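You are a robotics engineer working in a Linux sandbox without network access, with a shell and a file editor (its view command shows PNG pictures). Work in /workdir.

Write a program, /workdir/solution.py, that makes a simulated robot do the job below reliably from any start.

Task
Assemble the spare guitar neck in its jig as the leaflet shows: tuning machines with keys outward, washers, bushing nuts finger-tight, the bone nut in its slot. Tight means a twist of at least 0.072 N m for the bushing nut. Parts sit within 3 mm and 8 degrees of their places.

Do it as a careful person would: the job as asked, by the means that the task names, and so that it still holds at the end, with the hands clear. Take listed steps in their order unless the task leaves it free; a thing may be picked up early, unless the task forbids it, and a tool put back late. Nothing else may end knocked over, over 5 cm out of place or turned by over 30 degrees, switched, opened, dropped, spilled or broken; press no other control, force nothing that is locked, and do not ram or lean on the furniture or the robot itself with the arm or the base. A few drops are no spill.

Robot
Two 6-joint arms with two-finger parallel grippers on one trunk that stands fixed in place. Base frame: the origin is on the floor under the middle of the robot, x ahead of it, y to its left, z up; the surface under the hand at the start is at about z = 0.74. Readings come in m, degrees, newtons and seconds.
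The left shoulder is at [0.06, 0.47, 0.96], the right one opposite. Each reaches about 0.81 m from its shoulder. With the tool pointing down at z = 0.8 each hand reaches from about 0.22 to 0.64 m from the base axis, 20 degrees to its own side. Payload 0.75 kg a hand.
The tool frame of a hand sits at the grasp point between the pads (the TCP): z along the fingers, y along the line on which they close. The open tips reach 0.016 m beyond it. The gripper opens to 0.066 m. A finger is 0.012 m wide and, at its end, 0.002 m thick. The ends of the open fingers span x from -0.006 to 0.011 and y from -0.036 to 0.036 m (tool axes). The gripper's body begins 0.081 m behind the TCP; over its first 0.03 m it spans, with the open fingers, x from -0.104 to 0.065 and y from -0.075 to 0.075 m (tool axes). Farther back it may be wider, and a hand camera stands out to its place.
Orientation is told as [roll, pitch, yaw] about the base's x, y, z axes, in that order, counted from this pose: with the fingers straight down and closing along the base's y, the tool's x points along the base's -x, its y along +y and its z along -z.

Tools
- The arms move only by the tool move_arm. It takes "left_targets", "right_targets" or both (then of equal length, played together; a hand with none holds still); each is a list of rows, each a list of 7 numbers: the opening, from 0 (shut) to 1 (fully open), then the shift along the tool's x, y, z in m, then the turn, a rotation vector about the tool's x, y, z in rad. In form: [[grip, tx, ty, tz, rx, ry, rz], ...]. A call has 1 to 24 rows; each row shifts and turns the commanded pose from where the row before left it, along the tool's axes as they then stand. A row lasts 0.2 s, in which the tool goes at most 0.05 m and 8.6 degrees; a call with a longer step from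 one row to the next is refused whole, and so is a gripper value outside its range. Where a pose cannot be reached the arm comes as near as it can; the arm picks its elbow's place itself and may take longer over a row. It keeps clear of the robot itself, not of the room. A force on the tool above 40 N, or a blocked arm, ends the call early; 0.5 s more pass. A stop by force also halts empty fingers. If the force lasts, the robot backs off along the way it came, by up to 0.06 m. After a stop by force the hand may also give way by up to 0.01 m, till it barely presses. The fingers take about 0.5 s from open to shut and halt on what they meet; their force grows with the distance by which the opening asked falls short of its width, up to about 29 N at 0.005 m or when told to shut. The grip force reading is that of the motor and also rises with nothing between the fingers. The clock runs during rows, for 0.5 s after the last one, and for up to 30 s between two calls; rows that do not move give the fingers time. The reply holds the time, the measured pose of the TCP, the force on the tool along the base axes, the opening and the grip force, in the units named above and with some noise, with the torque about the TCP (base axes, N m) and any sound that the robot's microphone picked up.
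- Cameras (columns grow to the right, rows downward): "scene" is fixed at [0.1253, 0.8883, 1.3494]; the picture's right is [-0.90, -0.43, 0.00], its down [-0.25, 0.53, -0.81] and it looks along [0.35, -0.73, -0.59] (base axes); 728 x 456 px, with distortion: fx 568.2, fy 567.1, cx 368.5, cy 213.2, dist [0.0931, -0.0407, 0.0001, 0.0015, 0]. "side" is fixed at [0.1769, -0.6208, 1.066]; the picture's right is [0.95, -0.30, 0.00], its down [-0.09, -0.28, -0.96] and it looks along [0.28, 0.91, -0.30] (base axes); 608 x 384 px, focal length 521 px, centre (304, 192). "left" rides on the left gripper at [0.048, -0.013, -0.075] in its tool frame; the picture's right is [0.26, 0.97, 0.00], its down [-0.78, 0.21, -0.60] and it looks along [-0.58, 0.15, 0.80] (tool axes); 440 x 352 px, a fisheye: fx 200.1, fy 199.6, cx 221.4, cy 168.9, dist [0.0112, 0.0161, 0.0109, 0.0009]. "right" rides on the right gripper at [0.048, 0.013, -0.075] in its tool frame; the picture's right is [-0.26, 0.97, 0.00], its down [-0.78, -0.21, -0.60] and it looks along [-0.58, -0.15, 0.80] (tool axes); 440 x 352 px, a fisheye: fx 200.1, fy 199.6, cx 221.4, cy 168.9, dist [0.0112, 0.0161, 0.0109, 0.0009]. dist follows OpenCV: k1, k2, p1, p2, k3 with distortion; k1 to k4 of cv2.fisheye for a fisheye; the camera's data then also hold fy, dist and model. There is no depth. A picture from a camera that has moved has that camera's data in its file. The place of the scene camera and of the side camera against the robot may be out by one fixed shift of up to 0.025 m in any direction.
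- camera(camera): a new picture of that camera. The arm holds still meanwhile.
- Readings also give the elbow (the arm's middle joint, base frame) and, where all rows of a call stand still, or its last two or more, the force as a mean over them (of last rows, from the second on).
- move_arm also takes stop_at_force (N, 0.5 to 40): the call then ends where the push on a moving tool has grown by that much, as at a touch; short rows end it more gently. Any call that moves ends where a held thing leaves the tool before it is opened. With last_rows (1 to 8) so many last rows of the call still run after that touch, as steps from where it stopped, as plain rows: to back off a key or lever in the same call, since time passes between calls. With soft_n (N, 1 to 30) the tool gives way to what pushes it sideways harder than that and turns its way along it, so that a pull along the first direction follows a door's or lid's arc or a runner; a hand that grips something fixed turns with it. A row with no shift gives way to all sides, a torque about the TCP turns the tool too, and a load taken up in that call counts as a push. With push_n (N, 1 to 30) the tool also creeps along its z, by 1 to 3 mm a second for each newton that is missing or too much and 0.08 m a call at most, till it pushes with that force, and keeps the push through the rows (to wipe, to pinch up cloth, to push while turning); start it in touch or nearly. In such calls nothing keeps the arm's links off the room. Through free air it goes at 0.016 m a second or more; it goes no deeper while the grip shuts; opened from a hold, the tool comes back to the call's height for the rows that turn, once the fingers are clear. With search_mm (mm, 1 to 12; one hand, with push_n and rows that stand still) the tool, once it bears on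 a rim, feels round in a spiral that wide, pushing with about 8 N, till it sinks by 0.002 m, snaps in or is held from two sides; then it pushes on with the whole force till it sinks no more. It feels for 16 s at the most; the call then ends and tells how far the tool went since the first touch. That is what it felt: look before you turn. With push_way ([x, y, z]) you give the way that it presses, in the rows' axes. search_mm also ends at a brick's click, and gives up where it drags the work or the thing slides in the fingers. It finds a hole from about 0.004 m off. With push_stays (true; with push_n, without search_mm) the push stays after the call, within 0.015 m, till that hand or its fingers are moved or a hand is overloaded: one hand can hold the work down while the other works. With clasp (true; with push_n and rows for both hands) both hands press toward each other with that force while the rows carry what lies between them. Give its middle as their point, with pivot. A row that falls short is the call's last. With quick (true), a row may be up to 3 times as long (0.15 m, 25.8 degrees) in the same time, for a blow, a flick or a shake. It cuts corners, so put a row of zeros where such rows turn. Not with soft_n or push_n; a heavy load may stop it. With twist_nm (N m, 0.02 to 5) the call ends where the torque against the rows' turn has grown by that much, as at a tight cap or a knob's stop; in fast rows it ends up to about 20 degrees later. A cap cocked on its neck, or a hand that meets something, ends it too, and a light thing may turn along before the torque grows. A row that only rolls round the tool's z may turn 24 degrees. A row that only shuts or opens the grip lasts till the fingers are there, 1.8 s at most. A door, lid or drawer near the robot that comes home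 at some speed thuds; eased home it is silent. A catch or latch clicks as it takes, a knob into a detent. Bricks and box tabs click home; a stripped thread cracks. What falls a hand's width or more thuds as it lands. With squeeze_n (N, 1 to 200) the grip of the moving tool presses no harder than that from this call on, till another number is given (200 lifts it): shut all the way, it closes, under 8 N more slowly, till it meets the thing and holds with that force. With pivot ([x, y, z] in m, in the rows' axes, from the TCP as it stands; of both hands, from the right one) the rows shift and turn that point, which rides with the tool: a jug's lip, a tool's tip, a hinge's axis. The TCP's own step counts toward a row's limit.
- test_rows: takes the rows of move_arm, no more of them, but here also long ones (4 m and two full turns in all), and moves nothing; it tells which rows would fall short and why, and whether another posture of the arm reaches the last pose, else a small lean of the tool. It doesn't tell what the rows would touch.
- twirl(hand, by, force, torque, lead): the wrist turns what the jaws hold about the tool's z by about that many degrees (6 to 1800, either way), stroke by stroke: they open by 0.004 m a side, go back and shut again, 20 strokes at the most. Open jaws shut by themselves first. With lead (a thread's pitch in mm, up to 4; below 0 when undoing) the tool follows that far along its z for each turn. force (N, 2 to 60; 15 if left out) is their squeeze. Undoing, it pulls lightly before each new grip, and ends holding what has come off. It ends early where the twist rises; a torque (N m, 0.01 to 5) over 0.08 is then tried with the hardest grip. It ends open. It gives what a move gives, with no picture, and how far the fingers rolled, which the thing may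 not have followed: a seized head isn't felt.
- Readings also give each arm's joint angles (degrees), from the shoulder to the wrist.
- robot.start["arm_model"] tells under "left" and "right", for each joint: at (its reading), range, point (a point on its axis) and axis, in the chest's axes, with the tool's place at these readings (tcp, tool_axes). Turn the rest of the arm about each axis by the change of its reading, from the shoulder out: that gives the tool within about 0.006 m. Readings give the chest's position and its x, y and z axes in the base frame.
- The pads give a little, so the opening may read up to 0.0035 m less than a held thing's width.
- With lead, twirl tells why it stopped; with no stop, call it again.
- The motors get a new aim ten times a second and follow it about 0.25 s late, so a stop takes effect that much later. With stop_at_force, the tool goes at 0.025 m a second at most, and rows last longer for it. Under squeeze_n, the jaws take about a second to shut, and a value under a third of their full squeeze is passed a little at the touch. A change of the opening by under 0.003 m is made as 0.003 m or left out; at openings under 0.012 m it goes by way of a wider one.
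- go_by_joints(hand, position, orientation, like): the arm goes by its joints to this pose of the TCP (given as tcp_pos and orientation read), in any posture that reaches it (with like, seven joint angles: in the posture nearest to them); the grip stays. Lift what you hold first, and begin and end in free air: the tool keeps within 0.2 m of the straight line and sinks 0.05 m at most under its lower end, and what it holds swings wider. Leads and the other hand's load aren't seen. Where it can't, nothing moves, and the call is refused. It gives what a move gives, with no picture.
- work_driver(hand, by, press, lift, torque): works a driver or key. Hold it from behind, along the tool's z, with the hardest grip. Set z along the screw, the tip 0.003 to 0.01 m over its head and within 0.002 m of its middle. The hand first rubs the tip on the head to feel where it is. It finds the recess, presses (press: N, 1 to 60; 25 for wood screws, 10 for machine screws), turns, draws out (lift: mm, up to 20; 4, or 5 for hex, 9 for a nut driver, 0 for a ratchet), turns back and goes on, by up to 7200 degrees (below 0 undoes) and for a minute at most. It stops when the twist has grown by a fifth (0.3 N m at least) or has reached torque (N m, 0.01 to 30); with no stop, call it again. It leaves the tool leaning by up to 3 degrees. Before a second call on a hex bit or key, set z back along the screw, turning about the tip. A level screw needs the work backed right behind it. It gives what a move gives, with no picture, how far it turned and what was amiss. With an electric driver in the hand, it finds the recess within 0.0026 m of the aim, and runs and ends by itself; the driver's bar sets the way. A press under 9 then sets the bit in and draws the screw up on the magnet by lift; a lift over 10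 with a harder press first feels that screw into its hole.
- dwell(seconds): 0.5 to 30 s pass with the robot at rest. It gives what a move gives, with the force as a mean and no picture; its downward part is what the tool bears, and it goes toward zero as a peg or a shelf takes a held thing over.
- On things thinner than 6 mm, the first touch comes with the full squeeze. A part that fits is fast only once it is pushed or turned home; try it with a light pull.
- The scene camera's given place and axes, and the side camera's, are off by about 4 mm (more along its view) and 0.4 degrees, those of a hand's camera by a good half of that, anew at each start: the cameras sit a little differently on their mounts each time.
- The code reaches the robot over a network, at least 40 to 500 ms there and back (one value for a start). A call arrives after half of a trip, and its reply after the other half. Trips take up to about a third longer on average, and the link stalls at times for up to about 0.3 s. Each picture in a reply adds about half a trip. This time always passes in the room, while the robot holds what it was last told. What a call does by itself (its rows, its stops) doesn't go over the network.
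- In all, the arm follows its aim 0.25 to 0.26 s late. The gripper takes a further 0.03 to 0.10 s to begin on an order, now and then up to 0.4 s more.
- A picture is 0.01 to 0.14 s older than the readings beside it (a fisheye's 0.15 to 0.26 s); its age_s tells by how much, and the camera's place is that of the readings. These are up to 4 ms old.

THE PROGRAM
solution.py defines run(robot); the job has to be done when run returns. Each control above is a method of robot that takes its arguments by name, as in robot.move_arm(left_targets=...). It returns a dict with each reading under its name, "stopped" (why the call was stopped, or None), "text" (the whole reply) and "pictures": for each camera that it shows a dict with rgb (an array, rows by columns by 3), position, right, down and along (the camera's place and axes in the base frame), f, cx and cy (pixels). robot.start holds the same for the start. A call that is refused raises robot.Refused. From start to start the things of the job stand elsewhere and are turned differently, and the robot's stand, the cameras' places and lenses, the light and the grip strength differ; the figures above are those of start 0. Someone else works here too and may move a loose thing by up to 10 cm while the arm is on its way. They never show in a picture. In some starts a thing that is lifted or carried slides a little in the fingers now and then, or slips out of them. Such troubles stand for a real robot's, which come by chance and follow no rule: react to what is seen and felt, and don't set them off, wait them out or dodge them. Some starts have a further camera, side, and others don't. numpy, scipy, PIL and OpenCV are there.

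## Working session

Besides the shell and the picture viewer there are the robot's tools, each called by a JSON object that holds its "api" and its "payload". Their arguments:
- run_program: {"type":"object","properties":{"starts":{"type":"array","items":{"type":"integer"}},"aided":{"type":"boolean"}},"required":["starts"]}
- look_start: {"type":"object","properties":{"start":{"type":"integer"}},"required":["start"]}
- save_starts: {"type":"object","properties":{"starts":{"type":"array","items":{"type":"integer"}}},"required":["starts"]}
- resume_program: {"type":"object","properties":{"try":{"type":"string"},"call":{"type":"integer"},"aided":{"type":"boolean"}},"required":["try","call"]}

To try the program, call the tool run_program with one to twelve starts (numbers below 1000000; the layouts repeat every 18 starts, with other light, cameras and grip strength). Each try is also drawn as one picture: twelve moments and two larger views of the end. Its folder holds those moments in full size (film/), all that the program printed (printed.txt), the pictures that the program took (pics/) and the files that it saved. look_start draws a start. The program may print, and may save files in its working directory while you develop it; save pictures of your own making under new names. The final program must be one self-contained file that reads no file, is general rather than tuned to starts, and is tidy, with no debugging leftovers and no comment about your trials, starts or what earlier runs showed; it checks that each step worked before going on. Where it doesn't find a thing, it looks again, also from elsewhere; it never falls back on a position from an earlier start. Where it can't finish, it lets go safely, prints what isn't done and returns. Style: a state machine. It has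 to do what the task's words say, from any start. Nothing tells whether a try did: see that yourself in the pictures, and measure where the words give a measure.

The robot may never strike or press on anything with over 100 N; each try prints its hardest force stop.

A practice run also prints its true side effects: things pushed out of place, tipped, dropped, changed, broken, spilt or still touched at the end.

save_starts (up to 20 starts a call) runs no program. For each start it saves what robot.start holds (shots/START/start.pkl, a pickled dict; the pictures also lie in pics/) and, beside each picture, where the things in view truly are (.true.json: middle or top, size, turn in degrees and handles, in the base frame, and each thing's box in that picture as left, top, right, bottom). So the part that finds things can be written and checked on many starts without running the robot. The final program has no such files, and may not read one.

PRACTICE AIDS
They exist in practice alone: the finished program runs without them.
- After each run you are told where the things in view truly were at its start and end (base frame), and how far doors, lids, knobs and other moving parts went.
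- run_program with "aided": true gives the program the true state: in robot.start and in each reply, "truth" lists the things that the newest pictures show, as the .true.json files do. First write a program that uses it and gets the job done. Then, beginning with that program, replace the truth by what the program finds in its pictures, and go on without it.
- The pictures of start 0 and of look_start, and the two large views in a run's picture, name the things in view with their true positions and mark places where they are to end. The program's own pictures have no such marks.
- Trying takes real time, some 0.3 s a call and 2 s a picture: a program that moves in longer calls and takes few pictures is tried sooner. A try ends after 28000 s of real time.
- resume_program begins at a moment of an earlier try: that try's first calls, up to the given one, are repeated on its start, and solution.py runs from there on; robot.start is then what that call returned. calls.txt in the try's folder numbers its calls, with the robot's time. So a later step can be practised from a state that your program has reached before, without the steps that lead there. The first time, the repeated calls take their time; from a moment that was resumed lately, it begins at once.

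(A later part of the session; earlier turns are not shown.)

```bash
cd /workdir && cat src/c_hand.py src/d_arm.py
```

```text
# ---------------------------------------------------------------- the arms' and hands' build

SIDES, TABLE_HEIGHT = {'left': -1, 'right': 1}, 740.0
UPPER_ARM, FOREARM, HAND_LENGTH = np.array([60.0, 0.0, 300.0]), 300.0, 199.5
JOINT_RANGE = np.radians([(-170, 170), (-100, 68), (20, 155), (-80, 80), (17, 118), (-164, 164)])
FULL_OPENING = 66.0
TIP_Z, TIP_X = 15.8, (-1.5, 8.3)
TIP, TIP_CORNERS = np.array([np.mean(TIP_X), 0.0, TIP_Z]), [(x, 0.0, TIP_Z) for x in TIP_X]
HAND_CORNERS = np.array([(-104, 0, -81), (65, 0, -81), (0, -75, -81), (0, 75, -81), (0, 0, 0)], float)
DOWN = pointing(0, 0)


def shoulder(side):
    return np.array([60.0, -470.0 * SIDES[side], 960.0])


def links(side, joints):
    """Poses of the six links in the base frame, each with its origin on its joint's axis."""
    angles = np.degrees(joints)
    frames = [shift(*shoulder(side)) @ turn(Z, angles[0])]
    for offset, axis, angle in zip((0 * Z, UPPER_ARM, FOREARM * Z, 0 * Z, 0 * Z), (Y, Y, Z, Y, Z), angles[1:]):
        frames.append(frames[-1] @ shift(*offset) @ turn(axis, angle))
    return frames


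def forward(side, joints):
    return links(side, joints)[-1] @ shift(z=HAND_LENGTH)


def backward(side, pose):
    """Joint angles for a tool pose in the base frame, with the arm stretched out where it is too far."""
    wrist = pose[:3, 3] - HAND_LENGTH * pose[:3, 2] - shoulder(side)
    upper, crook = norm(UPPER_ARM), np.arctan2(UPPER_ARM[0], UPPER_ARM[2])
    bend = np.arccos(np.clip((wrist @ wrist - upper ** 2 - FOREARM ** 2) / (2 * upper * FOREARM), -1, 1))
    swing = np.arctan2(wrist[1], wrist[0])
    lift = np.arctan2(norm(wrist[:2]), wrist[2]) - np.arctan2(FOREARM * np.sin(bend), upper + FOREARM * np.cos(bend))
    rest = (turn(Z, np.degrees(swing)) @ turn(Y, np.degrees(lift + bend)))[:3, :3].T @ pose[:3, :3]
    return np.array([swing, lift - crook, bend + crook, np.arctan2(rest[1, 2], rest[0, 2]),
                     np.arccos(np.clip(rest[2, 2], -1, 1)), np.arctan2(rest[2, 1], -rest[2, 0])])


def weight_torques(side, joints, load):
    """What the arm's own weight and a load in kg put on each joint, in N m."""
    frames = links(side, joints)
    masses = [(1, 0.8, 0.65 * UPPER_ARM), (2, 0.75, 0.55 * FOREARM * Z), (5, 0.9, np.array([-10.0, 0, 80])),
              (5, load, HAND_LENGTH * Z)]
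    torques = np.zeros(6)
    for link, mass, centre in masses:
        place = carry(frames[link], centre)
        for joint in range(1, link + 1):
            lever, axis = place - frames[joint][:3, 3], frames[joint][:3, 2 if joint in (3, 5) else 1]
            torques[joint] += 9.81e-3 * mass * (lever[0] * axis[1] - lever[1] * axis[0])
    return torques


def finger_point(sign, opening, depth, front, outer):
    """A point on one of a finger's four long edges, depth behind its tip, in tool axes."""
    depth = np.asarray(depth, float)
    x = TIP_X[1] + 0.197 * depth if front else TIP_X[0] - 0.36 * depth
    y = opening / 2 + (2 + 0.44 * depth if outer else 0.1 * depth)
    return np.stack([x, sign * y, TIP_Z - depth], -1)


def finger_outline(opening):
    """Points along the fingers' outline as the hand's own camera sees it, and directions that keep the finger on the right."""
    points, ways = [], []
    share = np.linspace(0.12, 0.88, 12)[:, None]
    for sign in (-1, 1):
        for start, end in ((finger_point(sign, opening, 0, True, False), finger_point(sign, opening, 0, False, False)),
                           finger_point(sign, opening, (0, 45), False, False),
                           finger_point(sign, opening, (22, 0), True, True)):
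            points.append(start + (end - start) * share)
            ways.append(np.tile(sign * (start - end) / norm(end - start), (len(share), 1)))
    return np.concatenate(points), np.concatenate(ways)


def hide_fingers(picture, tool, opening):
    """Mark the part of a hand's picture that its own fingers cover."""
    covered = np.zeros(picture.clear.shape, np.uint8)
    for sign in (-1, 1):
        wedge = np.concatenate([finger_point(sign, opening, np.linspace(0, 100, 12), front, outer)
                                for front in (True, False) for outer in (True, False)])
        knuckle = [(x, sign * (opening / 2 + y), z) for x, z in ((20, -32), (24, -40), (24, -90)) for y in (4, 18, 30)]
        for points in (wedge[wedge[:, 2] > -35], wedge[wedge[:, 2] < -25], knuckle):
            pixels = np.rint(picture.project(carry(tool, points))).astype(np.int32)
            cv2.fillConvexPoly(covered, cv2.convexHull(pixels), 1)
    picture.clear &= cv2.dilate(covered, np.ones((5, 5))) == 0


@functools.lru_cache(64)
def hand_points(side, opening):
    """Points on the outside of the hand, in tool axes, and the room that each needs."""
    depths = np.r_[0:16:2, 16:100:5]
    points = [finger_point(sign, opening, depths, front, outer) * share
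              + finger_point(sign, opening, depths, not front, outer) * (1 - share)
              for sign in (-1, 1) for outer in (True, False) for front, share in ((True, 1), (True, 0.5), (False, 1))]
    lens = 13 * SIDES[side]
    for x, y, z in (((20, 30), (-opening / 2 - 32, opening / 2 + 32), (-60, -30)), ((-25, 25), (-75, 75), (-125, -81)),
                    ((-104, -55), (-24, 24), (-125, -81)), ((33, 65), (lens - 17, lens + 17), (-105, -70))):
        ticks = [np.linspace(low, high, int((high - low) / 9) + 2) for low, high in (x, y, z)]
        box = np.stack(np.meshgrid(*ticks), -1).reshape(-1, 3)
        points.append(box[((box == box.min(0)) | (box == box.max(0))).any(1)])
    points = np.concatenate(points)
    return points, np.clip((TIP_Z - points[:, 2]) / 12, 0, 6)


# ---------------------------------------------------------------- where the hands truly are

class Calibration:
    """Kalman filter for the errors of both arms and for the poses of the things that are tracked.

    Each arm has offsets and sag at its joints, a shifted base, a shifted camera and a small local error, which
    fades as the arm goes away from where it last took a picture.
    """

    OFFSET, SAG, BASE, MOUNT, LOCAL = (slice(6 * index, 6 * index + 6) for index in range(5))
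    SPREAD = np.r_[np.radians([0.4, 0.7, 0.7, 1.2, 2.5, 3.5]), np.radians([1e-3, 0.05, 0.1, 0.5, 0.5, 0.5]),
                   6, 3, 3, np.radians([0.3, 0.3, 0.3]), 2.5, 2.5, 2.5, np.radians([0.25, 0.25, 0.25]),
                   0.35, 0.35, 0.35, np.radians([0.09, 0.09, 0.09])]

    def __init__(self, start, bodies):
        self.bodies, self.base = bodies, shift(z=-TABLE_HEIGHT)
        self.errors = {side: np.zeros(30) for side in SIDES}
        self.rows = {'left': slice(0, 30), 'right': slice(30, 60)}
        self.last_look = {side: np.zeros(6) for side in SIDES}
        self.loads = {side: 0.0 for side in SIDES}
        self.mounts = {side: inverse(read_pose(start, side)) @ Picture(start['pictures'][side]).pose for side in SIDES}
        self.covariance = np.diag(np.r_[self.SPREAD, self.SPREAD, np.zeros(6 * len(bodies))] ** 2)

    def set_origin(self, origin):
        """Make a pose that is roughly known in the base frame the origin of the world."""
        self.base = inverse(origin)
        for axis, spread in ((0, 30), (1, 30), (2, 5), (5, np.radians(5))):
            common = np.zeros(len(self.covariance))
            for side in SIDES:
                step = spread * np.eye(6)[axis]
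                common[self.rows[side]][self.BASE] = step + np.r_[np.cross(step[3:], self._root(side)[:3, 3]), 0, 0, 0]
            self.covariance += np.outer(common, common)

    def loosen(self, body, spread):
        """Forget what was learnt of a body's pose; it is now known to this spread in mm and degrees."""
        rows = 60 + 6 * self.bodies.index(body) + np.arange(6)
        self.covariance[rows], self.covariance[:, rows] = 0, 0
        self.covariance[rows, rows] = np.r_[spread[:3], np.radians(spread[3:])] ** 2

    def shoulder(self, side):
        return self._root(side)[:3, 3] + self.errors[side][self.BASE][:3]

    def _root(self, side):
        return self.base @ shift(*shoulder(side))

    def _stand(self, side, errors):
        return nudge(self._root(side), errors[self.BASE]) @ shift(*-shoulder(side))

    def to_base(self, side):
        return inverse(self._stand(side, self.errors[side]))

    def torques(self, side, joints):
        return weight_torques(side, joints, self.loads[side])

    def _fading(self, side, joints):
        return np.exp(-norm(joints - self.last_look[side]) / 0.6)

    def tool(self, side, joints, errors=None, torques=None):
        """True pose of the tool when the joints read thus."""
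        errors = self.errors[side] if errors is None else errors
        torques = self.torques(side, joints) if torques is None else torques
        true_joints = joints + errors[self.OFFSET] + errors[self.SAG] * torques
        return nudge(self._stand(side, errors) @ forward(side, true_joints),
                     errors[self.LOCAL] * self._fading(side, joints))

    def joints(self, side, pose, exact=True):
        """What the joints read when the tool truly has this pose."""
        errors, to_base = self.errors[side], self.to_base(side)
        joints = backward(side, to_base @ pose) - errors[self.OFFSET]
        if exact:
            sag = errors[self.SAG] * self.torques(side, joints)
            local = errors[self.LOCAL] * self._fading(side, joints - sag)
            joints = backward(side, to_base @ nudge(pose, -local)) - errors[self.OFFSET] - sag
        return joints

    def mount(self, side, errors=None):
        return nudge(self.mounts[side], (self.errors[side] if errors is None else errors)[self.MOUNT])

    def camera(self, side, joints, errors=None, torques=None):
        return self.tool(side, joints, errors, torques) @ self.mount(side, errors)

    def _camera_jacobian(self, side, joints):
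        torques = self.torques(side, joints)
        now = self.camera(side, joints, None, torques)
        jacobian = np.zeros((6, len(self.covariance)))
        for index, step in enumerate(np.diag(1e-3 * self.SPREAD)):
            moved = self.camera(side, joints, self.errors[side] + step, torques)
            jacobian[:, self.rows[side].start + index] = step_between(now, moved) / step[index]
        return jacobian

    def _correct(self, change):
        for side in SIDES:
            self.errors[side] = self.errors[side] + change[self.rows[side]]

    def _sharpen(self, jacobian, information):
        across = self.covariance @ jacobian.T
        gain = np.linalg.solve(np.eye(len(jacobian)) + information @ jacobian @ across, information)
        self.covariance = self.covariance - across @ gain @ across.T
        self.covariance = (self.covariance + self.covariance.T) / 2

    def _arrive(self, side, joints):
        """Let the local error fade on the way to a new picture."""
        rows = np.arange(len(self.covariance))[self.rows[side]][self.LOCAL]
        fading = 0.97 * self._fading(side, joints)
        self.errors[side][self.LOCAL] *= fading
        self.covariance[rows] *= fading
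        self.covariance[:, rows] *= fading
        self.covariance[rows, rows] += (1 - fading ** 2) * self.SPREAD[self.LOCAL] ** 2
        self.last_look[side] = joints

    def absorb_points(self, picture, points, pixels, spread):
        """Learn from points of the world that a hand's picture shows at these pixels."""
        side, joints = picture.side, picture.joints
        self._arrive(side, joints)
        camera = self._camera_jacobian(side, joints)
        picture.pose = self.camera(side, joints)
        slopes = np.concatenate([picture.gradient(points, axis) for axis in np.eye(2)])
        levers = np.tile(points - picture.eye, (2, 1))
        jacobian = -np.c_[slopes, np.cross(levers, slopes)] @ camera
        self._sharpen(jacobian, np.eye(len(jacobian)) / spread ** 2)
        self._correct(self.covariance @ jacobian.T @ (pixels - picture.project(points)).T.ravel() / spread ** 2)
        picture.pose = self.camera(side, joints)

    def absorb_edges(self, picture, bodies):
        """Learn from the edges of these bodies in a hand's picture. Returns how many fit and were due, by body."""
        side, joints = picture.side, picture.joints
        self._arrive(side, joints)
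        identity = np.eye(len(self.covariance))
        jacobian = np.concatenate([self._camera_jacobian(side, joints)]
                                  + [identity[60 + 6 * self.bodies.index(body):][:6] for body in bodies])
        covariance = jacobian @ self.covariance @ jacobian.T + 1e-12 * np.eye(len(jacobian))
        picture.pose, starts = self.camera(side, joints), [body.pose for body in bodies]
        steps, information, fits = align(picture, bodies, covariance)
        fitting, due = np.sum(fits, 0)
        if fitting < max(25, 0.35 * due):
            for body, start in zip(bodies, starts):
                body.pose = start
            picture.pose = self.camera(side, joints)
            return {}
        gain = self.covariance @ jacobian.T @ np.linalg.inv(covariance)
        self._correct(gain @ steps)
        for _ in range(2):
            self._correct(gain[:, :6] @ step_between(self.camera(side, joints), picture.pose))
        self._sharpen(jacobian, information / 4)
        return dict(zip(bodies, fits))

    def absorb_fingers(self, side, views):
        """Learn how the camera sits against the fingers from pictures of them."""
        mount, prior = self.mount(side), np.diag(self.SPREAD[self.MOUNT] ** -2.0)
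        steps = np.zeros(6)
        for reach in (12, 8, 5, 3, 2, 2):
            pose, rows, found = nudge(mount, steps), [], []
            for picture in views:
                points, ways = finger_outline(picture.opening)
                pixels = picture.project(points, pose)
                along = picture.project(points + 0.1 * ways, pose) - pixels
                normals = along[:, ::-1] * [-1, 1] / norm(along)[:, None]
                across = np.arange(-reach - 1, reach + 1.01, 0.25)
                light = picture.read(pixels[:, None] + across[:, None] * normals[:, None]).mean(2)
                slope = (light[:, :-6] - light[:, 6:]) * (light[:, 6:] < 110)
                best = slope[:, 1:-1].argmax(1) + 1
                sharp = slope.max(1) > 30
                gradient = picture.gradient(points, normals, pose)
                rows.append(-np.c_[gradient, np.cross(points - pose[:3, 3], gradient)][sharp])
                found.append((across[3] + 0.25 * summit(slope, best))[sharp])
            rows, found, change = np.concatenate(rows), np.concatenate(found), np.zeros(6)
            for scale in np.geomspace(reach, reach / 5, 6):
                weights = 1 / (1 + ((found - rows @ change) / scale) ** 2) ** 2 / scale ** 2
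                information = rows.T @ (rows * weights[:, None])
                change = np.linalg.solve(information + prior, rows.T @ (weights * found) - prior @ steps)
            steps = steps + change
        if (np.abs(found - rows @ change) < 0.5).sum() < 25 * len(views):
< truncated lines 281-321 >
...ays)):
            if moved[joint]:
                covariance = self.covariance[joint] + np.diag(np.radians([0.02, 0, 0.01, 0]) ** 2)
                gain = covariance @ features / (features @ covariance @ features + np.radians(0.08) ** 2)
                self.terms[joint] += gain * surprise[joint]
                self.covariance[joint] = covariance - np.outer(gain, features @ covariance)


class Arm:
    """One arm, moved by the true pose of its tool in the world.

    While it has a load, held is that load's pose in the hand and width what the fingers read when they took it.
    """

    SLACK = np.radians([0.02, 0.02, 0.04, 0.12, 0.1, 0.2])
    RAMP = np.radians([0.3, 0.3, 0.5, 0.6, 0.6, 1.0])

    def __init__(self, robot, side, calibration):
        self.robot, self.side, self.calibration = robot, side, calibration
        self.friction, self.ways = Friction(), np.zeros(6)
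        self.command, self.grip = read_pose(robot.start, side), 1.0
        self.load, self.held, self.width, self.calls = None, np.eye(4), 0.0, 0
        self._note(robot.start)

    def _note(self, reply):
        self.reply = reply
        self.aimed = self.joints = backward(self.side, read_pose(reply, self.side))
        self.opening = 1000 * reply[self.side + '_gripper_width']

    @property
    def pose(self):
        return self.calibration.tool(self.side, self.joints)

    @property
    def load_pose(self):
        return self.pose @ self.held

    def reads(self, widths):
        return widths[0] < self.opening < widths[1]

    def seize(self, load, held):
        self.load, self.held, self.width = load, held, self.opening

    def holds(self):
        return self.load is not None and abs(self.opening - self.width) < 2.5

    def reaches(self, pose):
        if self.stretch(pose) > LONGEST_REACH:
            return False
        corners = carry(self.calibration.to_base(self.side) @ pose, HAND_CORNERS) - shoulder(self.side)
        in_stand = (corners @ (1, 0, 0.6) < 43) & (corners[:, 2] < -92)
        if in_stand.any() or norm(corners[:, :2]).min() < SHORTEST_REACH:
            return False
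        joints = self.calibration.joints(self.side, pose, exact=False)
        return bool((joints > JOINT_RANGE[:, 0]).all() and (joints < JOINT_RANGE[:, 1]).all())

    def stretch(self, pose):
        """Distance from the shoulder to the wrist."""
        return norm(pose[:3, 3] - HAND_LENGTH * pose[:3, 2] - self.calibration.shoulder(self.side))

    def bearing(self, point):
        """Direction from the shoulder to a point, seen from above."""
        way = np.asarray(point)[:2] - self.calibration.shoulder(self.side)[:2]
        return np.degrees(np.arctan2(way[1], way[0]))

    def least_lean(self, poses_for):
        """The smallest lean of the tool with which it reaches all the poses that poses_for gives for that lean."""
        return next((lean for lean in range(0, 46, 2) if all(map(self.reaches, poses_for(lean)))), np.inf)

    def within_reach(self, pose):
        """The pose, drawn toward the shoulder as far as the arm's length asks."""
        excess = max(self.stretch(pose) - LONGEST_REACH, 0.0)
        way = pose[:3, 3] - HAND_LENGTH * pose[:3, 2] - self.calibration.shoulder(self.side)
        return shift(*-1.05 * excess * way[:2] / norm(way[:2])) @ pose

    def rows_to(self, commands, opening=None):
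        """Rows that take the command through these joint angles, split where a step is too long."""
        self.grip = self.grip if opening is None else opening / FULL_OPENING
        rows = []
        for joints in commands:
            start, goal = backward(self.side, self.command), forward(self.side, joints)
            step = step_between(self.command, goal)
            count = int(max(norm(step[:3]) / ROW_SHIFT, norm(step[3:]) / ROW_TURN)) + 1
            for index in range(1, count + 1):
                pose = goal if index == count else forward(self.side, start + (joints - start) * index / count)
                step = step_between(np.eye(4), inverse(self.command) @ pose)
                rows.append([self.grip, *map(float, step[:3] / 1000), *map(float, step[3:])])
                self.command = pose
        return rows

    def still(self, count):
        return [[self.grip, 0.0, 0.0, 0.0, 0.0, 0.0, 0.0]] * count

    def send(self, rows, **options):
        for first in range(0, len(rows), 24):
            self.calls += 1
            self._note(self.robot.move_arm(**{self.side + '_targets': rows[first:first + 24]}, **options))
            if self.reply['stopped']:
                reason = self.reply['stopped']
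                self.stay()
                raise Stopped(reason)

    def stay(self):
        """Command the arm to remain where it is, without pressing on anything."""
        self.ways = np.zeros(6)
        lag = self.friction.lag(self.calibration.torques(self.side, self.joints), self.ways)
        try:
            self.anchor(forward(self.side, self.joints - lag))
        except self.robot.Refused:
            self.command = read_pose(self.reply, self.side)

    def anchor(self, command):
        """Give the robot the command in absolute terms, so that both sides agree on it."""
        angles = Rotation.from_matrix(command[:3, :3] @ DOWN[:3, :3].T).as_euler('xyz', degrees=True)
        self._note(self.robot.go_by_joints(hand=self.side, position=[float(value) for value in command[:3, 3] / 1000],
                                           orientation=[float(angle) for angle in angles],
                                           like=self.reply[self.side + '_joint angles']))
        self.command, self.calls = command, 0

    def commands_for(self, path, onward=False):
        """Commands under which the joints, with their sag and friction, read as on this path.

        On an onward move, joints that keep their direction also keep the lag that they have.
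        """
        held, commands = self.aimed, []
        rest = held - backward(self.side, self.command) - self.friction.lag(self.calibration.torques(self.side, held), self.ways)
        for joints in path:
            change = joints - held
            steady = (change * self.ways > 0) & (onward | (rest == 0))
            moving = steady | (np.abs(change) > self.SLACK)
            self.ways = np.where(moving, np.sign(change), self.ways)
            held, rest = np.where(moving, joints, held), np.where(moving & ~steady, 0.0, rest)
            commands.append(held - self.friction.lag(self.calibration.torques(self.side, held), self.ways) - rest)
        return commands

    def follow(self, path, opening=None, free=True, pause=1, lead=0, **options):
        """Take the joints along a path, lead rows after the fingers. A move through free air teaches the friction."""
        before, rows = self.joints, self.rows_to(self.commands_for(path), opening)
        self.send(self.still(lead) + rows + self.still(pause), **options)
        if free:
            self._learn(before)
        else:
            self.aimed = path[-1]

    def _learn(self, before):
        self.friction.learn(self.calibration.torques(self.side, self.joints), self.ways,
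                            self.joints - backward(self.side, self.command),
                            (self.joints - before) * self.ways > 3 * self.SLACK)

    def line(self, start, end, pace=30.0):
        """Joint angles along a straight line between two poses, pace mm apart at the most."""
        step = step_between(start, end)
        count = int(max(norm(step[:3]) / pace, norm(step[3:]) / np.radians(pace / 4.5))) + 1
        return [self.calibration.joints(self.side, self.within_reach(nudge(start, step * index / count)))
                for index in range(1, count + 1)]

    def eased(self, path):
        """The path with a slow end, which makes the joints come to rest alike each time."""
        change = path[-1] - (path[-2] if len(path) > 1 else self.aimed)
        ramp = np.clip(change, -self.RAMP, self.RAMP)
        return path[:-1] + [path[-1] - ramp * share for share in (1, 2 / 3, 1 / 3, 0)]

    def slide(self, pose, opening=None, pace=30.0):
        self.follow(self.eased(self.line(self.calibration.tool(self.side, self.aimed), pose, pace)), opening)

    def work(self, poses, opening=None, pace=4.0, **options):
        """Aim the tool along poses while it touches something; the soft joints press by what it falls short."""
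        starts = [self.calibration.tool(self.side, self.aimed)] + poses[:-1]
        path = [joints for start, end in zip(starts, poses) for joints in self.line(start, end, pace)]
        self.follow(path, opening, False, **options)

    def sink(self, pose, pace=2.0):
        """Go on slowly, straight down from a landing."""
        path = self.line(shift(z=(self.pose - pose)[2, 3]) @ pose, pose, pace)
        self.send(self.rows_to(self.commands_for(path, onward=True)) + self.still(1))

    def standoff(self, pose, height=APPROACH, point=TIP):
        """A pose above this one, turned about a point of the tool so that every joint has to move on the way down.

        Joints that have just moved some way come to rest most alike.
        """
        centre = carry(pose, point)
        axis = carry(turn(Z, self.bearing(centre)), (1, -1, 1))
        return shift(*centre + height * Z) @ turn(axis, 0.2 * height) @ shift(*-centre) @ pose

    def glide(self, pose, free=True):
        """A short move, which the robot makes in one smooth sweep."""
        before, commands = self.joints, self.commands_for([self.calibration.joints(self.side, pose)])
        try:
            self.anchor(forward(self.side, commands[0]))
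            self.send(self.still(1))
        except self.robot.Refused:
            self.send(self.rows_to(commands) + self.still(1))
        if free:
            self._learn(before)

    def approach(self, pose, point=TIP):
        """Come to rest just above a pose, with every joint already on its way there."""
        if self.stretch(pose) > LONGEST_REACH + 6:
            raise Trouble(f'the {self.side} arm does not reach that far')
        first = self.standoff(pose, APPROACH, point)
        if norm(step_between(self.pose, first) * [1, 1, 1, 200, 200, 200]) > 5:
            self.glide(first)
        self.glide(self.standoff(pose, APPROACH / 2, point))

    def land(self, pose, tolerance=0.7, press=0.0, tries=4):
        """Come down on a pose from above, anew till the readings put the fingertips within tolerance.

        With press, the tool aims that much deeper, so as to be sure to touch what lies there.
        """
        aim = shift(z=-press) @ pose
        for attempt in range(tries):
            self.approach(aim)
            self.glide(aim, free=False)
            miss = carry(self.pose, TIP) - carry(pose, TIP)
            if norm([miss[0], miss[1], 0.5 * (miss[2] - np.clip(miss[2], -press, 0))]) < tolerance * (1 + attempt / 4):
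                break
            aim = shift(*-0.4 * np.clip(miss, -2, 2) * [1, 1, not press and miss[2] < 2]) @ aim
        return miss

    def bulk(self, pose):
        """Points on the outside of the hand and its load."""
        points = hand_points(self.side, round(self.opening))[0]
        return carry(pose, points if self.load is None else np.r_[points, carry(self.held, self.load.corners)])

    def aloft(self, pose):
        """The pose, raised till the hand and its load pass over everything on the table."""
        return self.within_reach(shift(z=max(SAFE_HEIGHT - self.bulk(pose)[:, 2].min(), 0.0)) @ pose)

    def sweep(self, start, end, pace):
        """Poses through which the tool passes when each joint turns evenly from one pose to another."""
        first, last = (self.calibration.joints(self.side, pose) for pose in (start, end))
        count = int(max(norm(end[:3, 3] - start[:3, 3]) / pace, np.abs(last - first).max() / np.radians(pace / 5))) + 1
        return [self.calibration.tool(self.side, joints) for joints in np.linspace(first, last, count + 1)]

    def pass_through(self, poses, heights, goal, opening, pace):
        """Go straight up or down to the first height, over these poses at their heights, and straight on to a goal."""
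        if self.calls > 12 and abs(heights[0] - self.pose[2, 3]) < 1:
            self.anchor(self.command)
        poses = [self.within_reach(shift(z=height - pose[2, 3]) @ pose) for pose, height in zip(poses, heights)]
        path = self.line(self.pose, poses[0], pace) if abs(heights[0] - self.pose[2, 3]) > 1 else []
        path += [self.calibration.joints(self.side, pose) for pose in poses[1:]]
        if abs(heights[-1] - goal[2, 3]) > 1:
            path += self.line(poses[-1], goal, 0.6 * pace)
        self.follow(self.eased(path), opening)

    def travel(self, goal, opening=None, pace=36.0):
        """Go up, across at a safe height and down to a pose."""
        start, end = self.aloft(self.pose), self.aloft(goal)
        poses = self.sweep(start, end, pace)
        heights = np.maximum([self.aloft(pose)[2, 3] for pose in poses], np.linspace(start[2, 3], end[2, 3], len(poses)))
        self.pass_through(poses, heights, goal, opening, pace)

    def bear(self, mass):
        """From now on the hand carries this mass in kg."""
        self.calibration.loads[self.side] = mass
        self.ways = np.zeros(6)

    def gazing(self, point, distance, yaw, lean):
        """The pose of a leaning tool from which its camera sees a point between the fingers."""
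        tool = pointing(yaw, lean)
        return shift(*point - carry(tool, self.calibration.mount(self.side)[:3, 3] + distance * GAZE)) @ tool

    def vantage(self, point, distance, yaw):
        """A pose from which the camera sees a point as steeply and as near that yaw as it can."""
        turned = wrap(self.bearing(point) - yaw)
        for _, share, lean in sorted((abs(lean + 8) + 0.4 * abs(share * turned), share, lean)
                                     for share in (0, 0.5, 1) for lean in range(-24, 49, 4)):
            pose = self.gazing(point, distance, yaw + share * turned, lean)
            if self.reaches(pose) and self.aloft(pose)[2, 3] < pose[2, 3] + 15:
                return self.aloft(pose)
        return None

    def watch(self, point, distance, yaw, opening=FULL_OPENING):
        """Take the camera to see a point; tells whether it could."""
        pose = self.vantage(np.asarray(point, float), distance, yaw)
        if pose is not None:
            self.travel(pose, opening)
        return pose is not None

    def set_opening(self, opening, **options):
        self.grip = opening / FULL_OPENING
        self.send(self.still(3), **options)

    def picture(self):
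        picture = Picture(self.robot.camera(camera=self.side)['pictures'][self.side])
        picture.side, picture.joints, picture.opening = self.side, self.joints, self.opening
        picture.pose = self.calibration.camera(self.side, self.joints)
        hide_fingers(picture, self.pose, self.opening)
        return picture
```

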